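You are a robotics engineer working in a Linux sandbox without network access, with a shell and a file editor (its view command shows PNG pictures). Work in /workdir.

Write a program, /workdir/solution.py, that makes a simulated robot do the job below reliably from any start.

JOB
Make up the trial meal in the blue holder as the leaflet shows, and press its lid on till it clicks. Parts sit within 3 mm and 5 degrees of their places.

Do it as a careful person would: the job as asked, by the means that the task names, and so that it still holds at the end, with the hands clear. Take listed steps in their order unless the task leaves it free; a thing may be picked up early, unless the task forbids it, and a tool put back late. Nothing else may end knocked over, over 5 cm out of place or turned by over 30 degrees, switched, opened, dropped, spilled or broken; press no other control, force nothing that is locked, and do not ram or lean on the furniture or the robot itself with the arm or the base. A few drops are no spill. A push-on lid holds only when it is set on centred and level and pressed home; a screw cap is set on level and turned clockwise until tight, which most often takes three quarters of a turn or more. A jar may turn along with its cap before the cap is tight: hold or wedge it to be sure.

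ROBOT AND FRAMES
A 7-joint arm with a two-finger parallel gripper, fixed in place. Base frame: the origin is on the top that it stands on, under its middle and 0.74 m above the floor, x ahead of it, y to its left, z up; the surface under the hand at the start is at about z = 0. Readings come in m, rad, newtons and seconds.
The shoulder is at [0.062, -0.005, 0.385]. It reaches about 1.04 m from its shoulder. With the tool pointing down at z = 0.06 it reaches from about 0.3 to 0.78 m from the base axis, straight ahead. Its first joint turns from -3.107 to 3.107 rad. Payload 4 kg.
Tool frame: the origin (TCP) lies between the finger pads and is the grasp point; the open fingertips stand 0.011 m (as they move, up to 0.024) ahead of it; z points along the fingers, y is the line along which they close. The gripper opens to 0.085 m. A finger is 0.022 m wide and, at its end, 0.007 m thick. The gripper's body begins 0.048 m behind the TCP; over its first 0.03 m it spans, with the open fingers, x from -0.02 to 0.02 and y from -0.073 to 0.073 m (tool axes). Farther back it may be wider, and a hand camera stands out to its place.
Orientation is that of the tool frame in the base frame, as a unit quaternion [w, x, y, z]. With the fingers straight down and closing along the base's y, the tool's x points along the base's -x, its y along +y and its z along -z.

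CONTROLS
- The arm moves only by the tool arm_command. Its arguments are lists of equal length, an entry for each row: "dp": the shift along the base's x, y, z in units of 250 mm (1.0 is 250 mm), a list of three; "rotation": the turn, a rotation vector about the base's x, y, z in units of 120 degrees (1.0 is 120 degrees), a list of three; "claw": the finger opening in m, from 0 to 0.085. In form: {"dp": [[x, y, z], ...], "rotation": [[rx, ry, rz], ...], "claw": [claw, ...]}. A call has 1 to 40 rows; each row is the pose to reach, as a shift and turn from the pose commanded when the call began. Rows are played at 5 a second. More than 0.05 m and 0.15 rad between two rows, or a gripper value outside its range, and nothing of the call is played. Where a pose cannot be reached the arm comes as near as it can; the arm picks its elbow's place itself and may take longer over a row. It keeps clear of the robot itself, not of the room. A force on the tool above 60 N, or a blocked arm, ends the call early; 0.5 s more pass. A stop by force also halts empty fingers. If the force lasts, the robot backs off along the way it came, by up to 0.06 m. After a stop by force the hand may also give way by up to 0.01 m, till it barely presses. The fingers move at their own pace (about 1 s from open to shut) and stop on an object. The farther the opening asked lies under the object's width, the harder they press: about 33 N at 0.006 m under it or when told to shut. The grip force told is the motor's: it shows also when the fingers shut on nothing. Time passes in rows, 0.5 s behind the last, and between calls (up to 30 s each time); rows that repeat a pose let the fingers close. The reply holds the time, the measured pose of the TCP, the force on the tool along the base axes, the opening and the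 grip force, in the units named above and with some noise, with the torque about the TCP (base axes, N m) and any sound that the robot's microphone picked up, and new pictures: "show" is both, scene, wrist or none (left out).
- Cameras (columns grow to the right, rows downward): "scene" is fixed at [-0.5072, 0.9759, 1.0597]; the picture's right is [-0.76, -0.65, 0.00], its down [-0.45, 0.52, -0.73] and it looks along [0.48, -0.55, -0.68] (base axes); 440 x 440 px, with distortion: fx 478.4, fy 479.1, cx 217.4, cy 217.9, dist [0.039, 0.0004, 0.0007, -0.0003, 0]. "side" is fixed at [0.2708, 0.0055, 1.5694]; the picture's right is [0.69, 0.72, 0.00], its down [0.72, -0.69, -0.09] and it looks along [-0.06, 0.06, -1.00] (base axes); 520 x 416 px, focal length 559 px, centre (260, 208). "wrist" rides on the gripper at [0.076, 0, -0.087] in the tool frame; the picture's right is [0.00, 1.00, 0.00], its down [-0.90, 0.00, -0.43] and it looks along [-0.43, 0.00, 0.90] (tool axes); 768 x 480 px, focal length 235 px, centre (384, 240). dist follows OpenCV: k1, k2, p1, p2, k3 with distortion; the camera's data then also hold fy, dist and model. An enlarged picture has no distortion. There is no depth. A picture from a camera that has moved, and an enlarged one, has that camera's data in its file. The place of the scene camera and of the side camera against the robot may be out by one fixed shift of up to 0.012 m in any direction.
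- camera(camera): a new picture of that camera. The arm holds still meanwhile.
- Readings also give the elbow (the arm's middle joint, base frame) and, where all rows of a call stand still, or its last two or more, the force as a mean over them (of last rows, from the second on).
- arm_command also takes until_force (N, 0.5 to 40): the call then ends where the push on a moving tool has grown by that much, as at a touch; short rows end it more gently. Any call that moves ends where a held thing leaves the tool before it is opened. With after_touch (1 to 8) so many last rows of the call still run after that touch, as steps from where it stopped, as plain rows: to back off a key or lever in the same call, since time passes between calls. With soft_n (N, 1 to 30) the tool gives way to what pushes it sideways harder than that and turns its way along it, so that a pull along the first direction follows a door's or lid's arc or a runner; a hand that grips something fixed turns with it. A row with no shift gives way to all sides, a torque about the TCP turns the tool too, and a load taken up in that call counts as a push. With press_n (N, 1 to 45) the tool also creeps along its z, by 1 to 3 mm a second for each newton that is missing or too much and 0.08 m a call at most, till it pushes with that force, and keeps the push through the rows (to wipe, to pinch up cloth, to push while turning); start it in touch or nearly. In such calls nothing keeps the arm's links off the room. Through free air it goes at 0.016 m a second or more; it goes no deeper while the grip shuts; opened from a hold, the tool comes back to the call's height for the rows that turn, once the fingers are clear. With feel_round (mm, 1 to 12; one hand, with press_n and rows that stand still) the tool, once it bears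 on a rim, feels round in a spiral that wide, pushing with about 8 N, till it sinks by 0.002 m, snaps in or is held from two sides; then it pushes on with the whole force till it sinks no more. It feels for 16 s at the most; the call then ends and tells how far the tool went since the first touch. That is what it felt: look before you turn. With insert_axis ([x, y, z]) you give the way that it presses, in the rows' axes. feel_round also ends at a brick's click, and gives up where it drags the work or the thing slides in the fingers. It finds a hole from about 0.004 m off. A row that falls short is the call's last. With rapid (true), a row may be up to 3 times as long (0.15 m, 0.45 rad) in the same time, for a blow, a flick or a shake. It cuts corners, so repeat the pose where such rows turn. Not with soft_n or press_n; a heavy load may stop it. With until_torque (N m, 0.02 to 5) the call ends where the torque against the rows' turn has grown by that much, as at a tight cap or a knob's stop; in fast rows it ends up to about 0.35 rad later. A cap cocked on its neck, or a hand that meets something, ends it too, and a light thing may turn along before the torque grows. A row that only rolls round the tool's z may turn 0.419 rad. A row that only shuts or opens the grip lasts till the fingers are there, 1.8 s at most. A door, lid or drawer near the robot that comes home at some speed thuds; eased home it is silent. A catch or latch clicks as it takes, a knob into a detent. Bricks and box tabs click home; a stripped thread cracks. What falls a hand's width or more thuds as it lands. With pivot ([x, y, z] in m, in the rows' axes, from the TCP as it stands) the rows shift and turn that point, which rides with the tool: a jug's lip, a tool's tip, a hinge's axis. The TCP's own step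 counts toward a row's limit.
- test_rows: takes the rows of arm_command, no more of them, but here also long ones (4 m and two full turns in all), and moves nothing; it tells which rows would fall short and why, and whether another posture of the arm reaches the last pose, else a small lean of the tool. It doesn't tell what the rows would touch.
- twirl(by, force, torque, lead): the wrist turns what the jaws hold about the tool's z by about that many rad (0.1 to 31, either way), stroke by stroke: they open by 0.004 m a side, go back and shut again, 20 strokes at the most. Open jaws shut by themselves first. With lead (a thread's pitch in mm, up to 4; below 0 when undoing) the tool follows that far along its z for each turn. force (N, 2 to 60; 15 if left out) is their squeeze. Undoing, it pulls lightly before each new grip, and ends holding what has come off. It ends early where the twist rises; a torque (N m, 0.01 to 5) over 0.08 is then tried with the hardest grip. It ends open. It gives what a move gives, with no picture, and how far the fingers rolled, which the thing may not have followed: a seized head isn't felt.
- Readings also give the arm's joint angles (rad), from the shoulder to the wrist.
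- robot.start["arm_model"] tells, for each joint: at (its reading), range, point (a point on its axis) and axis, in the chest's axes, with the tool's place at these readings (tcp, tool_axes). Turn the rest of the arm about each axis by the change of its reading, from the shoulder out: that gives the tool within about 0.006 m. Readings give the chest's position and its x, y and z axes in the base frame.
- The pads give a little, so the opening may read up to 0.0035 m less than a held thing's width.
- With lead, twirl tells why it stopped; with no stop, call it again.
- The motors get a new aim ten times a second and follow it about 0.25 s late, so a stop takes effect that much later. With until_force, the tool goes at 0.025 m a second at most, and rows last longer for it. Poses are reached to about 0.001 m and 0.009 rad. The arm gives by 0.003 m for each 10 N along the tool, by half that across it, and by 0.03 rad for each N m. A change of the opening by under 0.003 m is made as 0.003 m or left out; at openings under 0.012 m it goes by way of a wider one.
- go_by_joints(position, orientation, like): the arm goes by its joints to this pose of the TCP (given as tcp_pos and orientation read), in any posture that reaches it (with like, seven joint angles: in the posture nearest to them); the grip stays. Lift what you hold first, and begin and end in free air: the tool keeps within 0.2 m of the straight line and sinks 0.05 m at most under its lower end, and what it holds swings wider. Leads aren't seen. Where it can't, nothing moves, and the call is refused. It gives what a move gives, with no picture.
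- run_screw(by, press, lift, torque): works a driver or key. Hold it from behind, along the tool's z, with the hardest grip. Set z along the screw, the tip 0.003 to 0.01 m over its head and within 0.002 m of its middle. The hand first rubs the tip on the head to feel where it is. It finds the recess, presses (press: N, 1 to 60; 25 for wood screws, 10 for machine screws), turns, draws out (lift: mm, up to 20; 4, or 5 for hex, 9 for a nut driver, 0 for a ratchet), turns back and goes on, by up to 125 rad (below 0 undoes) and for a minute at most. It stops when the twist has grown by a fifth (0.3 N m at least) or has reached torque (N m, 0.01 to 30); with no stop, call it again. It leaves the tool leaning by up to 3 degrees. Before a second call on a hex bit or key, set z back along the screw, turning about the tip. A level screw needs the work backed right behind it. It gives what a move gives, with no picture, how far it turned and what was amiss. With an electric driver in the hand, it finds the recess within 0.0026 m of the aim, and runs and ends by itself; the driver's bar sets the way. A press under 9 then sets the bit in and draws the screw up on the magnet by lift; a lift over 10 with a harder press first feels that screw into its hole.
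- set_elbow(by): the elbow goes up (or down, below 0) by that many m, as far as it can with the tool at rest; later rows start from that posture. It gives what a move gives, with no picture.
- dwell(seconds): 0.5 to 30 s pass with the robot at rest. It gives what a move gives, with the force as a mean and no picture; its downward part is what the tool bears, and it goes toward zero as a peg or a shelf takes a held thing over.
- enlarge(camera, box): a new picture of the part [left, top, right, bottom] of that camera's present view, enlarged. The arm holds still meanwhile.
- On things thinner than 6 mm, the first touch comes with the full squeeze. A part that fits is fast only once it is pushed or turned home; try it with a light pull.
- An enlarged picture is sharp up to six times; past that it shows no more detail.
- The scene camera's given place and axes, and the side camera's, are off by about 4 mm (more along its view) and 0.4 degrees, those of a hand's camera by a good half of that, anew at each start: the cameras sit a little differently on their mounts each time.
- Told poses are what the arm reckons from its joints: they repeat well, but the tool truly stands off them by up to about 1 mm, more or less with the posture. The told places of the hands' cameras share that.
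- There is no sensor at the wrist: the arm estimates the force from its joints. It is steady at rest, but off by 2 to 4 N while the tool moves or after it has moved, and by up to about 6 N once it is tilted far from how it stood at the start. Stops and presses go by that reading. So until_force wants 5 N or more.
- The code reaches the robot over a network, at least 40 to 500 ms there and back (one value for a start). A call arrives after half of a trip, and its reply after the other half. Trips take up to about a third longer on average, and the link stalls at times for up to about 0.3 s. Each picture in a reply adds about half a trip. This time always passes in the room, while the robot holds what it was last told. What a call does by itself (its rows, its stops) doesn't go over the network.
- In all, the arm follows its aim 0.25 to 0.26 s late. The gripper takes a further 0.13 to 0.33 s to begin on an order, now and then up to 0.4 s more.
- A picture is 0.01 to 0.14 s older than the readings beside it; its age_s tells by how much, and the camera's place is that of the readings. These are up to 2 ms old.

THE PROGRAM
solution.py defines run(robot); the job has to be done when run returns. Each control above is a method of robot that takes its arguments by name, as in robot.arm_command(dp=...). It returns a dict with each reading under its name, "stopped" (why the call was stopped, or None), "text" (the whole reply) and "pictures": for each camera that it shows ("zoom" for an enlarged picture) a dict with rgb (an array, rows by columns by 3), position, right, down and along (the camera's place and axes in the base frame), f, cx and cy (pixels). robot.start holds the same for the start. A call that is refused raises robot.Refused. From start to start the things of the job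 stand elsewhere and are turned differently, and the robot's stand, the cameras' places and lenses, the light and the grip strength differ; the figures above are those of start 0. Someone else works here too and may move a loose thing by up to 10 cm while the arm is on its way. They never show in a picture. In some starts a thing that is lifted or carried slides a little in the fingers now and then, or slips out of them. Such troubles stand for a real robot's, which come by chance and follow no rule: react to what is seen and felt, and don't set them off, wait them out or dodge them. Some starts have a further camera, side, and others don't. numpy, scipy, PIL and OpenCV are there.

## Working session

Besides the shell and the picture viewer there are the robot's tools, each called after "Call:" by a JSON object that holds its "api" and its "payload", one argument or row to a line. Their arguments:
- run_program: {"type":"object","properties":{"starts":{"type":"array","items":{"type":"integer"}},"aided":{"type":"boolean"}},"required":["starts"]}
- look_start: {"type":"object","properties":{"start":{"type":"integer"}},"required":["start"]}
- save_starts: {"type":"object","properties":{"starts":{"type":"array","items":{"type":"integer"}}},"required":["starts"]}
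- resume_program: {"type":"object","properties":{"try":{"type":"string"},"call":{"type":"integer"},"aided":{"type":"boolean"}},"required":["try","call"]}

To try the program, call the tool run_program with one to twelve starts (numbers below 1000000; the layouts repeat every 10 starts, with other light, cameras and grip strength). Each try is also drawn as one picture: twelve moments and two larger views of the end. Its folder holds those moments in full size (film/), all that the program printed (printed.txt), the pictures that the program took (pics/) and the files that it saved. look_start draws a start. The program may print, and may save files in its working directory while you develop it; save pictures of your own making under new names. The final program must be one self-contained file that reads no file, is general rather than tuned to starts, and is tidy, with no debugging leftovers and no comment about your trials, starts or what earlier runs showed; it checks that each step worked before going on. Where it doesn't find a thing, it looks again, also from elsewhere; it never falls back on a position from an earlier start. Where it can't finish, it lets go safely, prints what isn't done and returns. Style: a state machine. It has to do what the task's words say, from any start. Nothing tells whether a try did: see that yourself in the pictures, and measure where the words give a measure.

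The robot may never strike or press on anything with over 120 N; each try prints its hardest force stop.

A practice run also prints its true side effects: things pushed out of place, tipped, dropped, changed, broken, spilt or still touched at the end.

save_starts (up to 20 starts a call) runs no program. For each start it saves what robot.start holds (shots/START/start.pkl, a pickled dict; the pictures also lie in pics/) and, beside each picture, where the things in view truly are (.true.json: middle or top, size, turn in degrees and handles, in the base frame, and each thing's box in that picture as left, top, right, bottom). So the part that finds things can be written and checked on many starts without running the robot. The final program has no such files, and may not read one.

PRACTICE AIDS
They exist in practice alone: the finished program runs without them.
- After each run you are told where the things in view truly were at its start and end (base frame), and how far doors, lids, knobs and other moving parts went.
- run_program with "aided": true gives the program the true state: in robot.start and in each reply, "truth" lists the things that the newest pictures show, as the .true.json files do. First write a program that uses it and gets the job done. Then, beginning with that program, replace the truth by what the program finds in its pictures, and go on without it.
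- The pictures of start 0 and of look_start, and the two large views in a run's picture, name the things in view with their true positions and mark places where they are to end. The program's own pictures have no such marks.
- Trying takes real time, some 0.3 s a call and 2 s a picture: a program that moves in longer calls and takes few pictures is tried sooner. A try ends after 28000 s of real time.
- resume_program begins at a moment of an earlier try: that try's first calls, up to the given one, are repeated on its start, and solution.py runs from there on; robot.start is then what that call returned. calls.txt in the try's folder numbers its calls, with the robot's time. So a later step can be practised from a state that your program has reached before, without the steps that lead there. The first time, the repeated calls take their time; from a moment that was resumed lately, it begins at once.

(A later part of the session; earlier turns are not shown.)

```bash
cd /workdir; cat src/7_job.py
```

```text
# ------------------------------------------------------------------------------------ the job

CARRY_HEIGHT = 0.058    # of the underside of what is carried
HOVER_HEIGHT = 0.07     # of the empty fingertips between things
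TOLERANCE = 0.003
PUSH_BEYOND, RETAKE_BEYOND = 0.0015, 0.0026     # errors from which a piece is put right
SWEEP = ((60, -15), (25, -15), (-10, -15), (-45, -15), (-80, -15), (-120, -8),
         (-85, 3), (-35, 3), (15, 3), (50, 3), (80, -3))    # bearings and leans, in degrees
MOST_STEPS, MOST_TROUBLES, MOST_SEARCHES = 500, 30, 4
MOST_SHOVES, MOST_TRIES = 3, 12     # of a piece that is nearly right, and in all for one slot


class Job:
    """A state machine: each state is a method that returns the next one, or None at the end."""

    def __init__(self, robot):
        self.robot, self.arm, self.camera = robot, Arm(robot), Camera(robot.start)
        self.scene = Scene()
        self.seated = self.closed = False
        self.piece = self.slot = None       # the chosen piece, and where it belongs
        self.spot = None        # where in the tray it is let go, or is shoved to
        self.load = self.origin = None      # what the hand holds, and where a tray or lid lay
        self.missed = None      # where the tray or the lid last failed to show under the hand
        self.overview = None    # the latest view of the seated tray
        self.searches, self.tries = 0, Counter()

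    # ---- moving and looking

    def way_to(self, goal):
        arm = self.arm
        if arm.at[2] > 0.17 and abs(arm.reading["joint angles"][2]) > 0.6:
            arm.straighten()
        return route(arm.pose, goal, self.balls(), self.scene.solids())

    def balls(self):
        balls = hand_balls(max(self.arm.opening, self.arm.claw))
        return balls if self.load is None else np.r_[balls, self.load.balls()]

    def move(self, goal, exact=False):
        rows = self.way_to(goal)
        if rows is None:
            raise Trouble("there is no free way for the hand")
        self.arm.follow(rows, exact)
        if self.load is not None and not self.arm.holds:
            raise Trouble("the hand has lost what it held")

    def descend(self, goal):
        """Go straight down to a pose, feeling for anything in the way."""
        if self.arm.touch(goal):
            raise Trouble("the fingers met something on their way down")

    def let_go(self, width):
        self.arm.grip(width)
        self.load = None
        self.arm.rise(max(0.012, HOVER_HEIGHT + tip(width) - self.arm.at[2]))

    def enlarged(self, box):
        reply = self.robot.enlarge(camera="wrist", box=[int(edge) for edge in box])
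        return View(reply["pictures"]["zoom"], self.camera)

    def picture(self, points):
        """An enlarged picture of the hand camera that holds these points."""
        pixels = camera_pixels(self.arm.pose, points)
        return self.enlarged([*pixels.min(0).clip(0, CAMERA_SIZE - 24),
                              *pixels.max(0).clip(24, CAMERA_SIZE)])

    def look(self, points, eye):
        """Bring the camera as near to eye as it gets with the points in sight; take a picture."""
        poses = self.scene.viewpoints(points, eye, self.arm.pose, self.balls())
        for pose in itertools.islice(poses, 5):
            rows = self.way_to(pose)
            if rows is not None:
                self.arm.follow(rows)
                return self.picture(points)
        raise Trouble("there is no place to look from")

    def sweep(self):
        """Pictures of the whole table from high above it."""
        views = []
        for bearing, lean in np.radians(SWEEP):
            eye = put((0.45, 0, 0.62), [SHOULDER[0], 0, 0, bearing])
            self.move(poses_with(CAMERA_AT, eye, [bearing], [lean])[0])
            views.append(self.enlarged([172, 0, 596, FINGER_ROW]))
        return views

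    def loose_on(self, plan, close):
        """The pieces that show on a plan, but for those in the seated tray."""
        return [piece for piece in recognise(find_pieces(plan, close), self.scene.loose)
                if not (self.seated and self.scene.in_holder(piece))]

    def refresh(self, views, centre, half):
        """Bring the list of loose food up to date round a place; returns what shows there."""
        scene = self.scene
        plan = Plan(views, np.r_[centre[:2], 0.024, 0], (half + 0.035,) * 2, 0.0015)
        seen = [piece for piece in self.loose_on(plan, close=True)
                if apart(piece.foot, centre) < half]
        others = [piece for piece in scene.loose if apart(piece.foot, centre) > half - 0.01
                  and all(apart(piece.foot, other.foot) > 0.02 for other in seen)]
        scene.loose = seen + others
        return seen

    def slide(self):
        """How far the piece in the fingers seems to have slid along the pads."""
        arm, food = self.arm, self.piece.food
        middle = arm.at + arm.axes @ self.load.foot + UP * food.height / 2
        view = self.picture(around(middle, food.radius + 0.016))

        def shape(values):
            return view.tcp + self.load.slid(*values).points() @ view.tool_axes.T

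        def between_pads(points):
            return np.abs((points - view.tcp) @ view.tool_axes[:, 1]) < 0.75 * food.radius

        values, fit = fit_body([view], shape, [0.0], stages_for(food.signal),
                               prior=lambda values: values / 0.002, usable=between_pads)
        return values[0] * (fit > 0.4)

    # ---- states: getting to know the table

    def begin(self):
        """Find the holder and the leaflet behind it."""
        scene = self.scene
        self.arm.rise(0.42 - self.arm.at[2])
        views = self.sweep()
        self.camera.white = white_of(views)
        plan = Plan(views, np.array([0.25, 0, 0.018, 0]), (0.55, 0.7), 0.003)
        holder = find_slab(plan, plan.map("blue") > 0.06, HOLDER)
        if holder is None:
            raise Trouble("the holder is not in sight")
        holder[3] += np.pi * (local(SHOULDER, holder)[1] > 0)
        scene.leaflet = find_leaflet(views, holder)
        if scene.leaflet is None:
            raise Trouble("the leaflet is not in sight")
        close = self.calibrate(holder)
        self.take_stock(views, close=False)
        self.refresh(close, scene.holder[:3], 0.1)
        return self.decide

    def calibrate(self, holder):
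        """Find the holder exactly, and with it how the camera sits on the hand."""
        bearing, distance = polar(np.r_[holder, 0])[:2]
        views = []
        for roll in (1.5, -1.5, 0.0):
            self.move(unpolar([bearing, max(distance, 0.24), 0.2, roll, 0]))
            views.append(self.picture(put(HOLDER * [1.15, 1.2, 1], holder)))
        self.arm.grip(0.0)
        fingers = self.enlarged([320, 220, 448, 300])
        self.arm.grip(OPEN)
        holder, fit = fit_holder(views, fingers, holder)
        if fit < 0.5:
            self.camera.error = np.zeros(6)
            raise Trouble("the holder does not show clearly")
        self.scene.holder = holder
        return views

    def take_stock(self, views, close):
        """Map the table from the views; returns the state to go on with."""
        scene = self.scene
        scene.table, plan = (Plan(views, raised(scene.holder, z), WORK_AREA, 0.0025, scene.blinds())
                             for z in (0.005, 0.024))
        scene.mats, scene.lid = find_mats(scene.table), find_lid(scene.table)
        scene.loose = self.loose_on(plan, close)
        if not self.seated:
            scene.tray = find_slab(plan, plan.map("dark") > 0.72, TRAY)
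        return self.inspect if self.seated else self.decide

    def survey(self):
        """Look over the whole table again."""
        return self.take_stock(self.sweep(), close=False)

    def search(self):
        """Look over the table from close by, patch by patch."""
        views = []
        for column, u in enumerate(np.linspace(-0.54, 0.54, 7)):
            for v in np.array([-0.36, -0.18, 0, 0.18, 0.36])[::1 - column % 2 * 2]:
                centre = put((u, v, 0.012), self.scene.holder)
                with suppress(Trouble):
                    if apart(centre, SHOULDER) > 0.12:
                        views.append(self.look(around(centre, 0.11), centre + UP * 0.28))
        return self.take_stock(views, close=True) if views else self.survey

    def seek(self, name):
        """The state that looks for a missing thing, by turns from afar and from close by."""
        self.searches += 1
        print(f"looking for the {name}")
        if self.searches > MOST_SEARCHES:
            return self.finish
        return self.survey if self.searches % 2 else self.search

    def decide(self):
        """Choose the next step, in the leaflet's order."""
        scene = self.scene
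        self.piece = self.slot = None
        if not self.seated:
            self.piece = next(filter(scene.in_holder, scene.loose), None)
            return self.fetch_food if self.piece else self.fetch_tray
        unknown = [piece for piece in scene.inside if not piece.sure]
        if unknown:
            self.piece = max(unknown, key=scene.out_of_place)
            return self.examine
        for food in RECIPE:
            filling = sorted(enumerate(scene.filling(food)), key=lambda item: item[1][1] is None)
            for number, (self.slot, self.piece) in filling:
                step = self.put_right(number) if self.piece else self.choose_piece(food)
                if step:
                    self.tries[food, number] += 1
                    return step
        self.piece = self.slot = None
        return self.fetch_lid

    def choose_piece(self, food):
        """Pieces that are awkward to reach go first, while the tray leaves the hand most room."""
        stock = [piece for piece in self.scene.loose if piece.may_be(food)]
        if not self.scene.has_room(Piece(food, self.slot), self.slot, 0.005):
            return self.finish
        if not stock:
            return self.seek(food.name)

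        def merit(piece):
            plain = (piece.food is food) + 100 * min(piece.score, DOUBTFUL)
            return plain + abs(apart(piece.foot, SHOULDER) - 0.45) - piece.attempts

        self.piece = max(stock, key=merit)
        self.piece.food = food
        return self.fetch_food

    def put_right(self, number):
        """The state that mends the place of the chosen piece in the tray, if one is called for."""
        piece = self.piece
        error, stubborn = apart(piece.foot, self.slot), piece.attempts >= MOST_SHOVES
        if error < (RETAKE_BEYOND if stubborn else PUSH_BEYOND) \
                or self.tries[piece.food, number] > MOST_TRIES:
            return None
        shove = self.scene.shove(piece, self.slot)
        step = self.take_out() if error > RETAKE_BEYOND and (stubborn or not shove) else None
        if shove and not step:
            self.spot, step = self.slot, self.nudge
        return step

    def take_out(self):
        """The state that takes the chosen piece from the tray, or makes room for that; or None."""
        if self.scene.grasp(self.piece, self.arm.pose, np.r_[LEANS, STEEP_LEANS]):
            return self.fetch_food
        self.spot = self.scene.staging(self.piece, self.arm.pose)
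        return None if self.spot is None else self.nudge

    # ---- states: the tray

    def still_there(self, flat, place):
        """Whether the tray or the lid, just under the hand, shows at its place."""
        def past_fingers(points):
            return camera_pixels(self.arm.pose, points)[..., 1] < FINGER_ROW

        return rim_shows(self.picture(put(flat.body * 1.15, place)), flat, place, past_fingers)

    def take_flat(self, flat, place, goals):
        """Take the tray or the lid, and note what the hand holds."""
        arm = self.arm
        grasp = self.scene.grasp_flat(flat, place, goals)
        if grasp is None:
            raise Trouble(f"there is no room for the fingers at the {flat.name}")
        arm.grip(flat.width + 0.024)
        self.move(raised(grasp, HOVER_HEIGHT - 0.012), exact=True)
        found_again = self.missed is not None and apart(self.missed, place) < TOLERANCE
        if not found_again and not self.still_there(flat, place):
            self.missed = place
            raise Trouble(f"the {flat.name} does not show where it was")
        self.descend(grasp)
        if abs(arm.grip(0.0) - flat.width) > 0.003:
            raise Trouble(f"the fingers did not shut on the {flat.name}")
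        self.load, self.origin, self.searches = Load.taken(flat.body, place, arm.measured), place, 0

    def lower_flat(self, goal):
        """Lower the tray or the lid onto its goal; returns by how much the hand stopped short."""
        arm, home = self.arm, self.load.pose_for(goal)
        self.move(raised(home, 0.042))
        arm.follow(arm.line(raised(home, 0.026)), exact=True)
        arm.touch(raised(home, -0.005))
        return arm.tcp[2] - home[2]

    def fetch_tray(self):
        scene = self.scene
        if scene.tray is None:
            return self.seek("tray")
        view = self.look(put(TRAY * [1.2, 1.3, 1], scene.tray), scene.tray[:3] + UP * 0.27)
        tray, fit = fit_flat([view], FLAT_TRAY, scene.tray, (0.015, 0.006, 0.002))
        if fit < 0.7:
            return self.seek("tray")
        scene.tray = tray_way_round([view], tray)
        self.take_flat(FLAT_TRAY, scene.tray, [raised(scene.holder, HOLDER_FLOOR)])
        scene.tray = None
        self.arm.rise(0.05)
        return self.seat_tray

    def seat_tray(self):
        goal = raised(self.scene.holder, HOLDER_FLOOR)
        for _ in range(3):
            if self.lower_flat(goal) < 0.0105:
                self.let_go(0.02)
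                self.scene.tray, self.seated = goal, True
                return self.inspect
            self.arm.rise(0.03)
        raise Trouble("the tray does not go into the holder")

    def inspect(self):
        """Look at the tray in the holder and at what lies in it."""
        scene = self.scene
        view = self.look(put(TRAY * [1.25, 1.4, 1], scene.tray), scene.tray[:3] + UP * 0.27)
        tray, fit = fit_flat([view], FLAT_TRAY, scene.tray, (0.005, 0.002))
        if fit < 0.5 or apart(tray, scene.holder) > 0.004:
            self.seated = bool(scene.inside)
            raise Trouble("the tray does not sit in the holder")
        before, scene.inside = scene.inside, recognise(find_contents([view], tray), scene.inside)
        for piece in scene.inside:
            piece.foot[2] = tray[2] + TRAY_FLOOR
            piece.foot = fit_piece([view], piece, [(piece.food.on_black, 0.005),
                                                   ("colour", 0.0025)]).foot
            piece.sure &= any(apart(old.foot, piece.foot) < 0.006 for old in before)
        scene.tray, self.overview = tray, view
        return self.decide

    def examine(self):
        """Find from all sides what an unexpected piece in the tray is, and how it lies."""
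        scene, piece, views = self.scene, self.piece, [self.overview]
        for offset in rings((0.06, 0.19), count=4):
            with suppress(Trouble):
                views.append(self.look(around(piece.foot + UP * 0.025, piece.food.radius + 0.03),
                                       put(offset, np.r_[piece.foot, scene.tray[3]])))
        sight = views[0].eye - piece.middle
        feet = piece.foot + np.outer([0.002, 0.016, 0.03], sight / sight[2])
        found = identify(views, piece, feet, piece.foot[2:], stages_for(piece.food.on_black))
        piece.food, piece.foot, piece.tilt = found.food, found.foot, found.tilt
        piece.sure = scene.lies_flat(piece)
        if piece.sure:
            return self.decide
        self.tries["strays"] += 1
        return self.tries["strays"] < 2 * MOST_TRIES and self.take_out() or self.finish

    # ---- states: the food

    def plan_grasp(self):
        """Choose where in the tray the piece is let go, if it can go there, and how to take it."""
        scene, piece, now = self.scene, self.piece, self.arm.pose
        if self.slot is not None and not np.any(piece.tilt):
            self.spot = scene.landing(piece, self.slot)
            grasp = scene.grasp(piece, now, LEANS, self.spot)
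            if grasp:
                return grasp
        self.spot, grasp = None, scene.grasp(piece, now, np.r_[LEANS, STEEP_LEANS])
        if not grasp:
            raise Trouble(f"there is no room for the fingers at a {piece.food.name}")
        return grasp

    def measure(self, views):
        """Find from two views what the chosen piece on the table is, and just how it lies."""
        piece = self.piece
        if not shows(views[-1], piece):
            raise Trouble(f"a {piece.food.name} is not where it was")
        levels = [HOLDER_FLOOR] if self.scene.in_holder(piece) else [0, MAT_TOP]
        found = identify(views, piece, [piece.foot], levels, stages_for(piece.food.signal))
        if found.score < 0.45:
            raise Trouble(f"a {piece.food.name} does not show clearly")
        piece.food, piece.foot, piece.tilt, piece.sure = found.food, found.foot, found.tilt, True

    def fetch_food(self):
        """Take the chosen piece; one on the table is first looked at from two places."""
        arm, scene, piece, food = self.arm, self.scene, self.piece, self.piece.food
        on_table = piece in scene.loose
        if on_table:
            first = self.look(around(piece.middle, 0.045), piece.foot + UP * 0.2)
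            seen = [near for near in self.refresh([first], piece.foot, 0.06) if near.may_be(food)]
            if not seen:
                missed = piece.score > DOUBTFUL and self.seated
                return self.seek(food.name) if missed else self.decide
            piece = self.piece = min(seen, key=lambda other: apart(other.foot, piece.foot))
            piece.food, piece.foot[2] = food, MAT_TOP / 2
            piece.foot = fit_piece([first], piece, stages_for(food.signal)).foot
        grasp, width, arm.claw = self.plan_grasp()
        for _ in range(3):
            hover = raised(grasp, max(0.04, HOVER_HEIGHT + tip(arm.claw) - grasp[2]))
            self.move(hover)
            if not on_table:
                break
            self.measure([first, self.picture(around(piece.middle, food.radius + 0.014))])
            if piece.food is not food:
                return self.decide
            grasp, width, arm.claw = self.plan_grasp()
            if np.abs(wrap(grasp[3:] - hover[3:])).max() < 0.3:
                break
        self.move(raised(grasp, food.height + 0.005 if on_table else 0.035), exact=True)
        self.descend(grasp)
        arm.grip(width - food.squeeze)
        if not arm.holds:
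            raise Trouble(f"the fingers did not shut on a {food.name}")
        for pieces in (scene.loose, scene.inside):
            pieces[:] = [other for other in pieces if other is not piece]
        self.load = Load.taken(piece.body - piece.foot, np.r_[piece.foot, 0], arm.measured)
        self.load.foot[1], self.searches = 0, 0     # the fingers have centred it
        arm.rise(max(0.02, CARRY_HEIGHT - piece.body[:, 2].min()))
        if self.spot is not None:
            return self.place_food
        self.load = self.load.leaning(righting(piece, grasp)[0])
        return self.put_aside

    def carry_food(self, spot):
        """Bring the piece over a spot; returns the pose at which to let it go, and its cost."""
        release, cost = self.scene.release(self.piece, self.load, spot)
        if not np.isfinite(cost):
            raise Trouble("there is no room to let go")
        foot = release[:3] + hand_axes(release) @ self.load.foot
        self.move(raised(release, max(0.012, CARRY_HEIGHT - foot[2])), exact=True)
        return release

    def place_food(self):
        """Put the piece into the tray; one that has slid in the fingers is first taken anew."""
        arm, scene, food = self.arm, self.scene, self.piece.food
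        release = self.carry_food(self.spot)
        slide = self.slide()
        if abs(slide) > 0.0022:
            return self.put_aside
        self.load = self.load.slid(slide / 2)
        release[:3] -= hand_axes(release)[:, 0] * slide / 2
        arm.touch(release)
        self.let_go(2 * food.radius + LET_GO)
        scene.inside.append(Piece(food, self.spot, sure=True))
        return self.inspect

    def put_aside(self):
        """Set down on the table whatever the hand holds."""
        arm, scene, piece = self.arm, self.scene, self.piece
        if piece is None:
            home = self.load.pose_for(self.origin)
            self.move(raised(home, 0.05))
            arm.touch(raised(home, -0.005))
            self.let_go(0.045)
            return self.survey
        spot = scene.free_spot(piece.food.radius)
        arm.touch(self.carry_food(spot))
        self.let_go(2 * piece.food.radius + 0.012)
        scene.loose.append(Piece(piece.food, spot, sure=True))
        return self.inspect if self.seated else self.decide

    def nudge(self):
        """Shift the chosen piece to its spot without lifting it."""
        arm = self.arm
        first, last, away, width = self.scene.shove(self.piece, self.spot)
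        arm.grip(width)
        self.move(raised(first, HOVER_HEIGHT + tip(width) - first[2]))
        arm.follow(arm.line(raised(first, 0.028)), exact=True)
        self.descend(raised(first, 0.004))
        arm.play(raised(first, [0.002, 0.001, 0, 0]))
        arm.touch(last, 8.0, 0.0015)
        self.piece.foot, self.piece.attempts = self.spot, self.piece.attempts + 1
        arm.play(raised(away, [0, 0, 0.001, 0.003, 0.008]))
        self.let_go(width)
        return self.inspect

    # ---- states: the lid

    def fetch_lid(self):
        scene = self.scene
        if scene.lid is None:
            return self.seek("lid")
        points = put(LID_RIM * [1.2, 1.3, 1], scene.lid)
        views = [self.look(points, put((u, 0, 0.27), scene.lid)) for u in (0.06, -0.06)]
        lid, fit = fit_flat(views, FLAT_LID, scene.lid, (0.012, 0.006))
        if fit < 0.5:
            return self.seek("lid")
        scene.lid = lid
        goals = [raised(scene.tray, LID_SEAT) + [0, 0, 0, yaw] for yaw in (0, np.pi)]
        self.take_flat(FLAT_LID, lid, goals)
        scene.lid = None
        self.arm.rise(0.06)
        return self.press_lid

    def press_lid(self):
        arm, scene = self.arm, self.scene
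        goals = [raised(scene.tray, LID_SEAT) + [0, 0, 0, yaw] for yaw in (0, np.pi)]
        goal = min(goals, key=lambda goal: strain(self.load.pose_for(goal))
                   + 9 * ~reachable(self.load.pose_for(goal)))
        arm.clicked = False
        for force in (20, 25, 30):
            if self.lower_flat(goal) < 0.018:
                arm.touch(raised(arm.pose, -0.015), force, 0.002)
            if not arm.clicked:     # it bears on the rim: feel round for where it sinks
                arm.play([arm.pose] * 10, press_n=force, feel_round=4, insert_axis=[0, 0, -1])
                arm.take_measured()
            if arm.clicked:
                self.let_go(0.045)
                scene.lid = goal
                return self.check_lid
            arm.rise(0.03)
        raise Trouble("the lid does not click")

    def check_lid(self):
        """See that the lid, with the hand off it, sits squarely on the tray."""
        scene = self.scene
        view = self.look(put(LID_RIM * [1.2, 1.3, 1], scene.lid), scene.lid[:3] + UP * 0.25)
        lid, fit = fit_flat([view], FLAT_LID, scene.lid, (0.006, 0.004))
        self.closed = fit > 0.4 and apart(lid, scene.tray) < TOLERANCE
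        return self.finish

    # ---- states: trouble, and the end

    def recover(self):
        """Get the hand clear and empty, and look at the table anew."""
        arm = self.arm
        if self.load is not None and arm.holds:
            arm.play(arm.line(raised(arm.pose, 0.02)))
            return self.put_aside
        if self.piece:
            self.piece.attempts += 1
        if self.load is not None or arm.holds:
            arm.grip(min(arm.opening + 0.009, OPEN))
        self.load = None
        arm.play(arm.line(raised(arm.pose, max(0.01, 0.12 - arm.at[2]))))
        return self.begin if self.scene.holder is None else self.survey

    def finish(self):
        """Let go of anything held, and tell what is not done."""
        arm = self.arm
        if self.load is not None and arm.holds:
            with suppress(Trouble):
                arm.touch(raised(arm.pose, 0.015 - arm.at[2]))
            arm.grip(min(arm.opening + 0.01, OPEN))
        arm.play(arm.line(raised(arm.pose, max(0.0, 0.16 - arm.at[2]))))
        self.report()

    def report(self):
        undone = [] if self.seated else ["the tray is not in the holder, nor any food in it"]
        for food in RECIPE if self.seated else ():
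            for slot, piece in self.scene.filling(food):
                if piece is None:
                    undone.append(f"a {food.name} is missing")
                elif apart(piece.foot, slot) > TOLERANCE:
                    undone.append(f"a {food.name} lies {1000 * apart(piece.foot, slot):.1f} mm off")
        if not self.closed:
            undone.append("the lid is not on")
        print(f"Not done: {'; '.join(undone)}." if undone else "The meal is made up and closed.")


def run(robot):
    job = Job(robot)
    state, troubles, steps = job.begin, 0, 0
    while state is not None:
        steps += 1
        if troubles >= MOST_TROUBLES or steps > MOST_STEPS:
            state = job.finish
        try:
            state = state()
        except (Trouble, robot.Refused) as trouble:
            print(f"{state.__name__}: {trouble}")
            if state == job.finish:
                return job.report()
            state, troubles = job.recover, troubles + 1
```

```bash
cd /workdir; cat src/3_vision.py
```

```text
# ------------------------------------------------------------------------------------- vision

CAMERA_AT = np.array([0.0757, 0.0, -0.087])
CAMERA_AXES = np.array([[0, 1, 0], [-0.9027, 0, -0.4302], [-0.4302, 0, 0.9027]])
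CAMERA_FOCAL, CAMERA_SIZE = 235.2, np.array([768, 480])
FINGERTIPS = np.array([0.0096, 0.0, 0.0237])    # front edge of the shut fingers, in tool axes
FINGER_ROW = 265    # the fingers show only below this row of the hand camera's picture


class Camera:
    """What is known of the hand camera: its error of mounting and its colour cast."""

    def __init__(self, start):
        told = np.array(start["pictures"]["wrist"]["position"])
        self.shift = told - start["tcp_pos"] - rotation_of(start) @ CAMERA_AT
        self.error = np.zeros(6)
        self.white = np.ones(3, np.float32)


class View:
    """A picture of the hand camera, with the means to go between it and the room."""

    def __init__(self, picture, camera):
        self.camera, self.rgb = camera, np.asarray(picture["rgb"], np.uint8)
        self.focal, self.centre = picture["f"], np.array([picture["cx"], picture["cy"]])
        self.told_axes = Rotation.from_matrix(
            [picture["right"], picture["down"], picture["along"]]).as_matrix()
        self.told_eye = np.array(picture["position"]) - camera.shift
        self.tool_axes = self.told_axes.T @ CAMERA_AXES
        self.tcp = self.told_eye - self.tool_axes @ CAMERA_AT

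    @property
    def eye(self):
        return self.told_eye + self.camera.error[:3] @ self.told_axes

    @property
    def axes(self):
        return Rotation.from_rotvec(self.camera.error[3:]).as_matrix() @ self.told_axes

    def pixels(self, points):
        ahead = (points - self.eye) @ self.axes.T
        return self.centre + self.focal * ahead[..., :2] / ahead[..., 2:].clip(1e-3)

    @lru_cache(maxsize=8)
    def signal(self, name):
        """A picture in which one kind of surface is high, whatever the light."""
        white = self.camera.white
        balanced = np.minimum(self.rgb / white, 250 / white.max())
        r, g, b = cv2.split(cv2.GaussianBlur(balanced, (0, 0), 0.8))
        total, most = r + g + b + 30, np.maximum(np.maximum(r, g), b)
        return {
            "red": lambda: ((r - np.maximum(g, b)) - (g - b).clip(0) / 4).clip(0) / total,
            "green": lambda: (g - np.maximum(r, b)).clip(0) / total.clip(250),
            "blue": lambda: np.minimum(b - g, 2 * (g - r)).clip(0) / total,
            "cream": lambda: 3 * ((np.minimum(r, g) - b) / total).clip(-0.01, 0.03),
            "tint": lambda: (3 * most + 30) / total - 1,
            "light": lambda: np.log(np.minimum(np.minimum(r, g), b) + 20),
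            "line": lambda: np.log(total),
            "grain": lambda: grain_of(np.log(total + 30)),
            "colour": lambda: np.log(cv2.merge([r, g, b]) + 20),
            "dark": lambda: 1 - (most + 2 * (b - r - 8).clip(0)).clip(45, 255) / 255,
        }[name]()

    def read(self, name, pixels):
        """A signal at these pixels; NaN outside the picture."""
        at = (pixels - 0.5).clip(-9, 9999).astype(np.float32).reshape(-1, pixels.shape[-2], 2)
        values = cv2.remap(self.signal(name), at, None, cv2.INTER_LINEAR,
                           borderMode=cv2.BORDER_CONSTANT, borderValue=(np.nan,) * 3)
        return values.reshape(pixels.shape[:-1] + values.shape[2:])

    def sample(self, name, points):
        return self.read(name, self.pixels(points))


class Outline:
    """The edge points found in a view near the silhouette of a convex body."""

    def __init__(self, view, body, signal, reach, usable=None):
        self.view = view
        self.scale = view.focal / ((body.mean(0) - view.eye) @ view.axes[2])
        seen = view.pixels(body)
        hull = cv2.convexHull(seen.astype(np.float32), returnPoints=False)[:, 0]
        lengths = np.linalg.norm(seen[np.roll(hull, -1)] - seen[hull], axis=1)
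        stations = (np.arange(120) + 0.5) / 120 * lengths.sum()
        side = np.searchsorted(lengths.cumsum(), stations)
        share = 1 - (lengths.cumsum()[side] - stations) / lengths[side]
        self.first, self.second = hull[side], np.roll(hull, -1)[side]
        points = body[self.first] + share[:, None] * (body[self.second] - body[self.first])
        along, outward = self.directions(seen)

        steps = np.linspace(-reach, reach, 49) * self.scale
        band = np.linspace(-0.5, 0.5, 5) * min(lengths.sum() / 120, 0.005 * self.scale)
        comb = (view.pixels(points)[:, None, None] + band[:, None, None] * along[:, None, None]
                + steps[:, None] * outward[:, None, None])
        profile = np.atleast_3d(view.read(signal, comb).mean(1))
        keep = np.isfinite(profile).all((1, 2)) & (True if usable is None else usable(points))
        millimetre = 0.001 * self.scale / (steps[1] - steps[0])
        fall = -ndimage.gaussian_filter1d(np.nan_to_num(profile), max(1.0, 0.4 * millimetre),
                                          axis=1, order=1, mode="nearest")
        fall = (np.abs(fall) if signal == "colour" else fall).sum(2)
        if signal == "line":    # clear plastic shows as a band that may be light or dark
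            fall = ndimage.gaussian_filter1d(np.sqrt(np.abs(fall)), 2 * millimetre, mode="constant")
        rows, peak = np.arange(len(fall)), fall.argmax(1).clip(1, len(steps) - 2)
        before, at, after = (fall[rows, peak + k] for k in (-1, 0, 1))
        fine = (0.5 * (before - after) / np.minimum(before - 2 * at + after, -1e-9)).clip(-1, 1)
        found = comb[rows, 2, peak] + (fine * (steps[1] - steps[0]))[:, None] * outward
        self.sought = keep.sum()
        keep &= at > 0.2 * np.median(at[keep] if keep.any() else at).clip(1e-5)
        self.found, self.first, self.second = found[keep], self.first[keep], self.second[keep]

    def directions(self, seen):
        along = seen[self.second] - seen[self.first]
        along /= np.linalg.norm(along, axis=1, keepdims=True) + 1e-9
        return along, np.stack([along[:, 1], -along[:, 0]], 1)

    def misfit(self, body):
        """How far outside the body's silhouette each edge point lies."""
        seen = self.view.pixels(body)
        return ((self.found - seen[self.first]) * self.directions(seen)[1]).sum(1) / self.scale


def fit_body(views, shape, guess, stages, rough=0.0005, prior=None, usable=None):
    """Fit the parameters of shape(parameters) to its silhouettes in the views.

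    Each stage seeks the edges anew, in a signal and within a reach.  prior(parameters) may give
    further misfits, in standard deviations.  Returns the parameters and the share of the
    silhouettes that lies on edges.
    """
    values = np.array(guess, float)

    def misfits(trial):
        body = shape(trial)
        return np.concatenate([outline.misfit(body) / rough for outline in outlines]
                              + [prior(trial) if prior else [], (trial - guess) / 0.02])

    for signal, reach in stages:
        outlines = [Outline(view, shape(values), signal, reach, usable) for view in views]
        count = sum(len(outline.found) for outline in outlines)
        if count < 15:
            return values, 0.0
        for tolerance in np.geomspace(max(1.0, reach / rough), 1.0, 6):
            now = misfits(values)
            slopes = np.array([misfits(values + step) - now
                               for step in np.eye(len(values)) * 1e-5]).T / 1e-5
            weights = np.ones(len(now))
            weights[:count] = 1 / (1 + (now[:count] / (2 * tolerance)) ** 2)
            values = values - np.linalg.lstsq(slopes * weights[:, None], now * weights)[0]
    body = shape(values)
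    return values, np.mean([(np.abs(outline.misfit(body)) < 2.5 * rough).sum()
                            / max(outline.sought, 15) for outline in outlines])


class Plan:
    """Views laid on one level grid, as a map of a part of the table."""

    def __init__(self, views, place, half, cell, blinds=()):
        u, v = (np.arange(-h, h + cell / 2, cell) for h in half)
        self.points = put(np.stack(np.broadcast_arrays(u, v[:, None], 0.0), -1), place)
        self.views, self.place, self.half, self.cell = views, place, np.array(half), cell
        self.pixels = []
        for view in views:
            pixels = view.pixels(self.points).astype(np.float32)
            for blind in blinds:
                shadow = self.cells(view.eye + (blind - view.eye) * (
                    (view.eye[2] - place[2]) / (view.eye[2] - blind[:, 2:]).clip(0.02)))
                mask = np.zeros(pixels.shape[:2], np.uint8)
                cv2.fillConvexPoly(mask, cv2.convexHull(shadow.astype(np.int32)), 1)
                pixels[mask > 0] = -9
            self.pixels.append(pixels)

    def cells(self, points):
        return (local(points, self.place)[..., :2] + self.half) / self.cell

    def layers(self, name):
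        return np.array([view.read(name, pixels) for view, pixels in zip(self.views, self.pixels)])

    def map(self, name):
        return median(self.layers(name))

    def rectangle(self, mask):
        """Middle, sides and turn in degrees of the least rectangle round the cells of a mask."""
        return cv2.minAreaRect(self.points[mask][:, :2].astype(np.float32))

    def spots(self, layer, radius):
        """How much a disc at each cell stands over nearly all of its surroundings."""
        size = radius / self.cell
        smooth = ndimage.uniform_filter(np.nan_to_num(layer), max(1, round(size / 3)))
        smooth[np.isnan(layer)] = np.nan

        def round_about(distance, count):
            shifts = rings((distance, 0), count=count)
            return np.sort([cv2.warpAffine(smooth, np.array([[1, 0, x], [0, 1, y]]),
                                           smooth.shape[::-1], flags=cv2.INTER_NEAREST,
                                           borderValue=np.nan) for x, y, _ in shifts], axis=0)

        inside, outside = round_about(0.6 * size, 8), round_about(1.55 * size, 12)
        return inside[1:].mean(0) * 0.5 + inside[1] * 0.5 - outside[8]


def grain_of(picture):
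    """High where a picture is covered with thin dark lines, as rice is from close by."""
    lines = cv2.morphologyEx(picture, cv2.MORPH_BLACKHAT, np.ones((5, 5)))
    lines = cv2.GaussianBlur(lines.clip(0, 0.06), (0, 0), 2).clip(0.006, 0.022)
    for operation, size in ((cv2.MORPH_CLOSE, 15), (cv2.MORPH_OPEN, 21)):
        lines = cv2.morphologyEx(lines, operation,
                                 cv2.getStructuringElement(cv2.MORPH_ELLIPSE, (size, size)))
    return 8 * (lines - 0.006)


def median(layers):
    """Median over the first axis that passes over NaN, and is NaN where all are."""
    ordered, count = np.sort(layers, axis=0), np.isfinite(layers).sum(0, keepdims=True)
    middle = [np.take_along_axis(ordered, k.clip(0), 0)[0] for k in ((count - 1) // 2, count // 2)]
    return (middle[0] + middle[1]) / 2


def rotation_of(reading):
    return Rotation.from_quat(np.roll(reading["orientation"], -1)).as_matrix()
```

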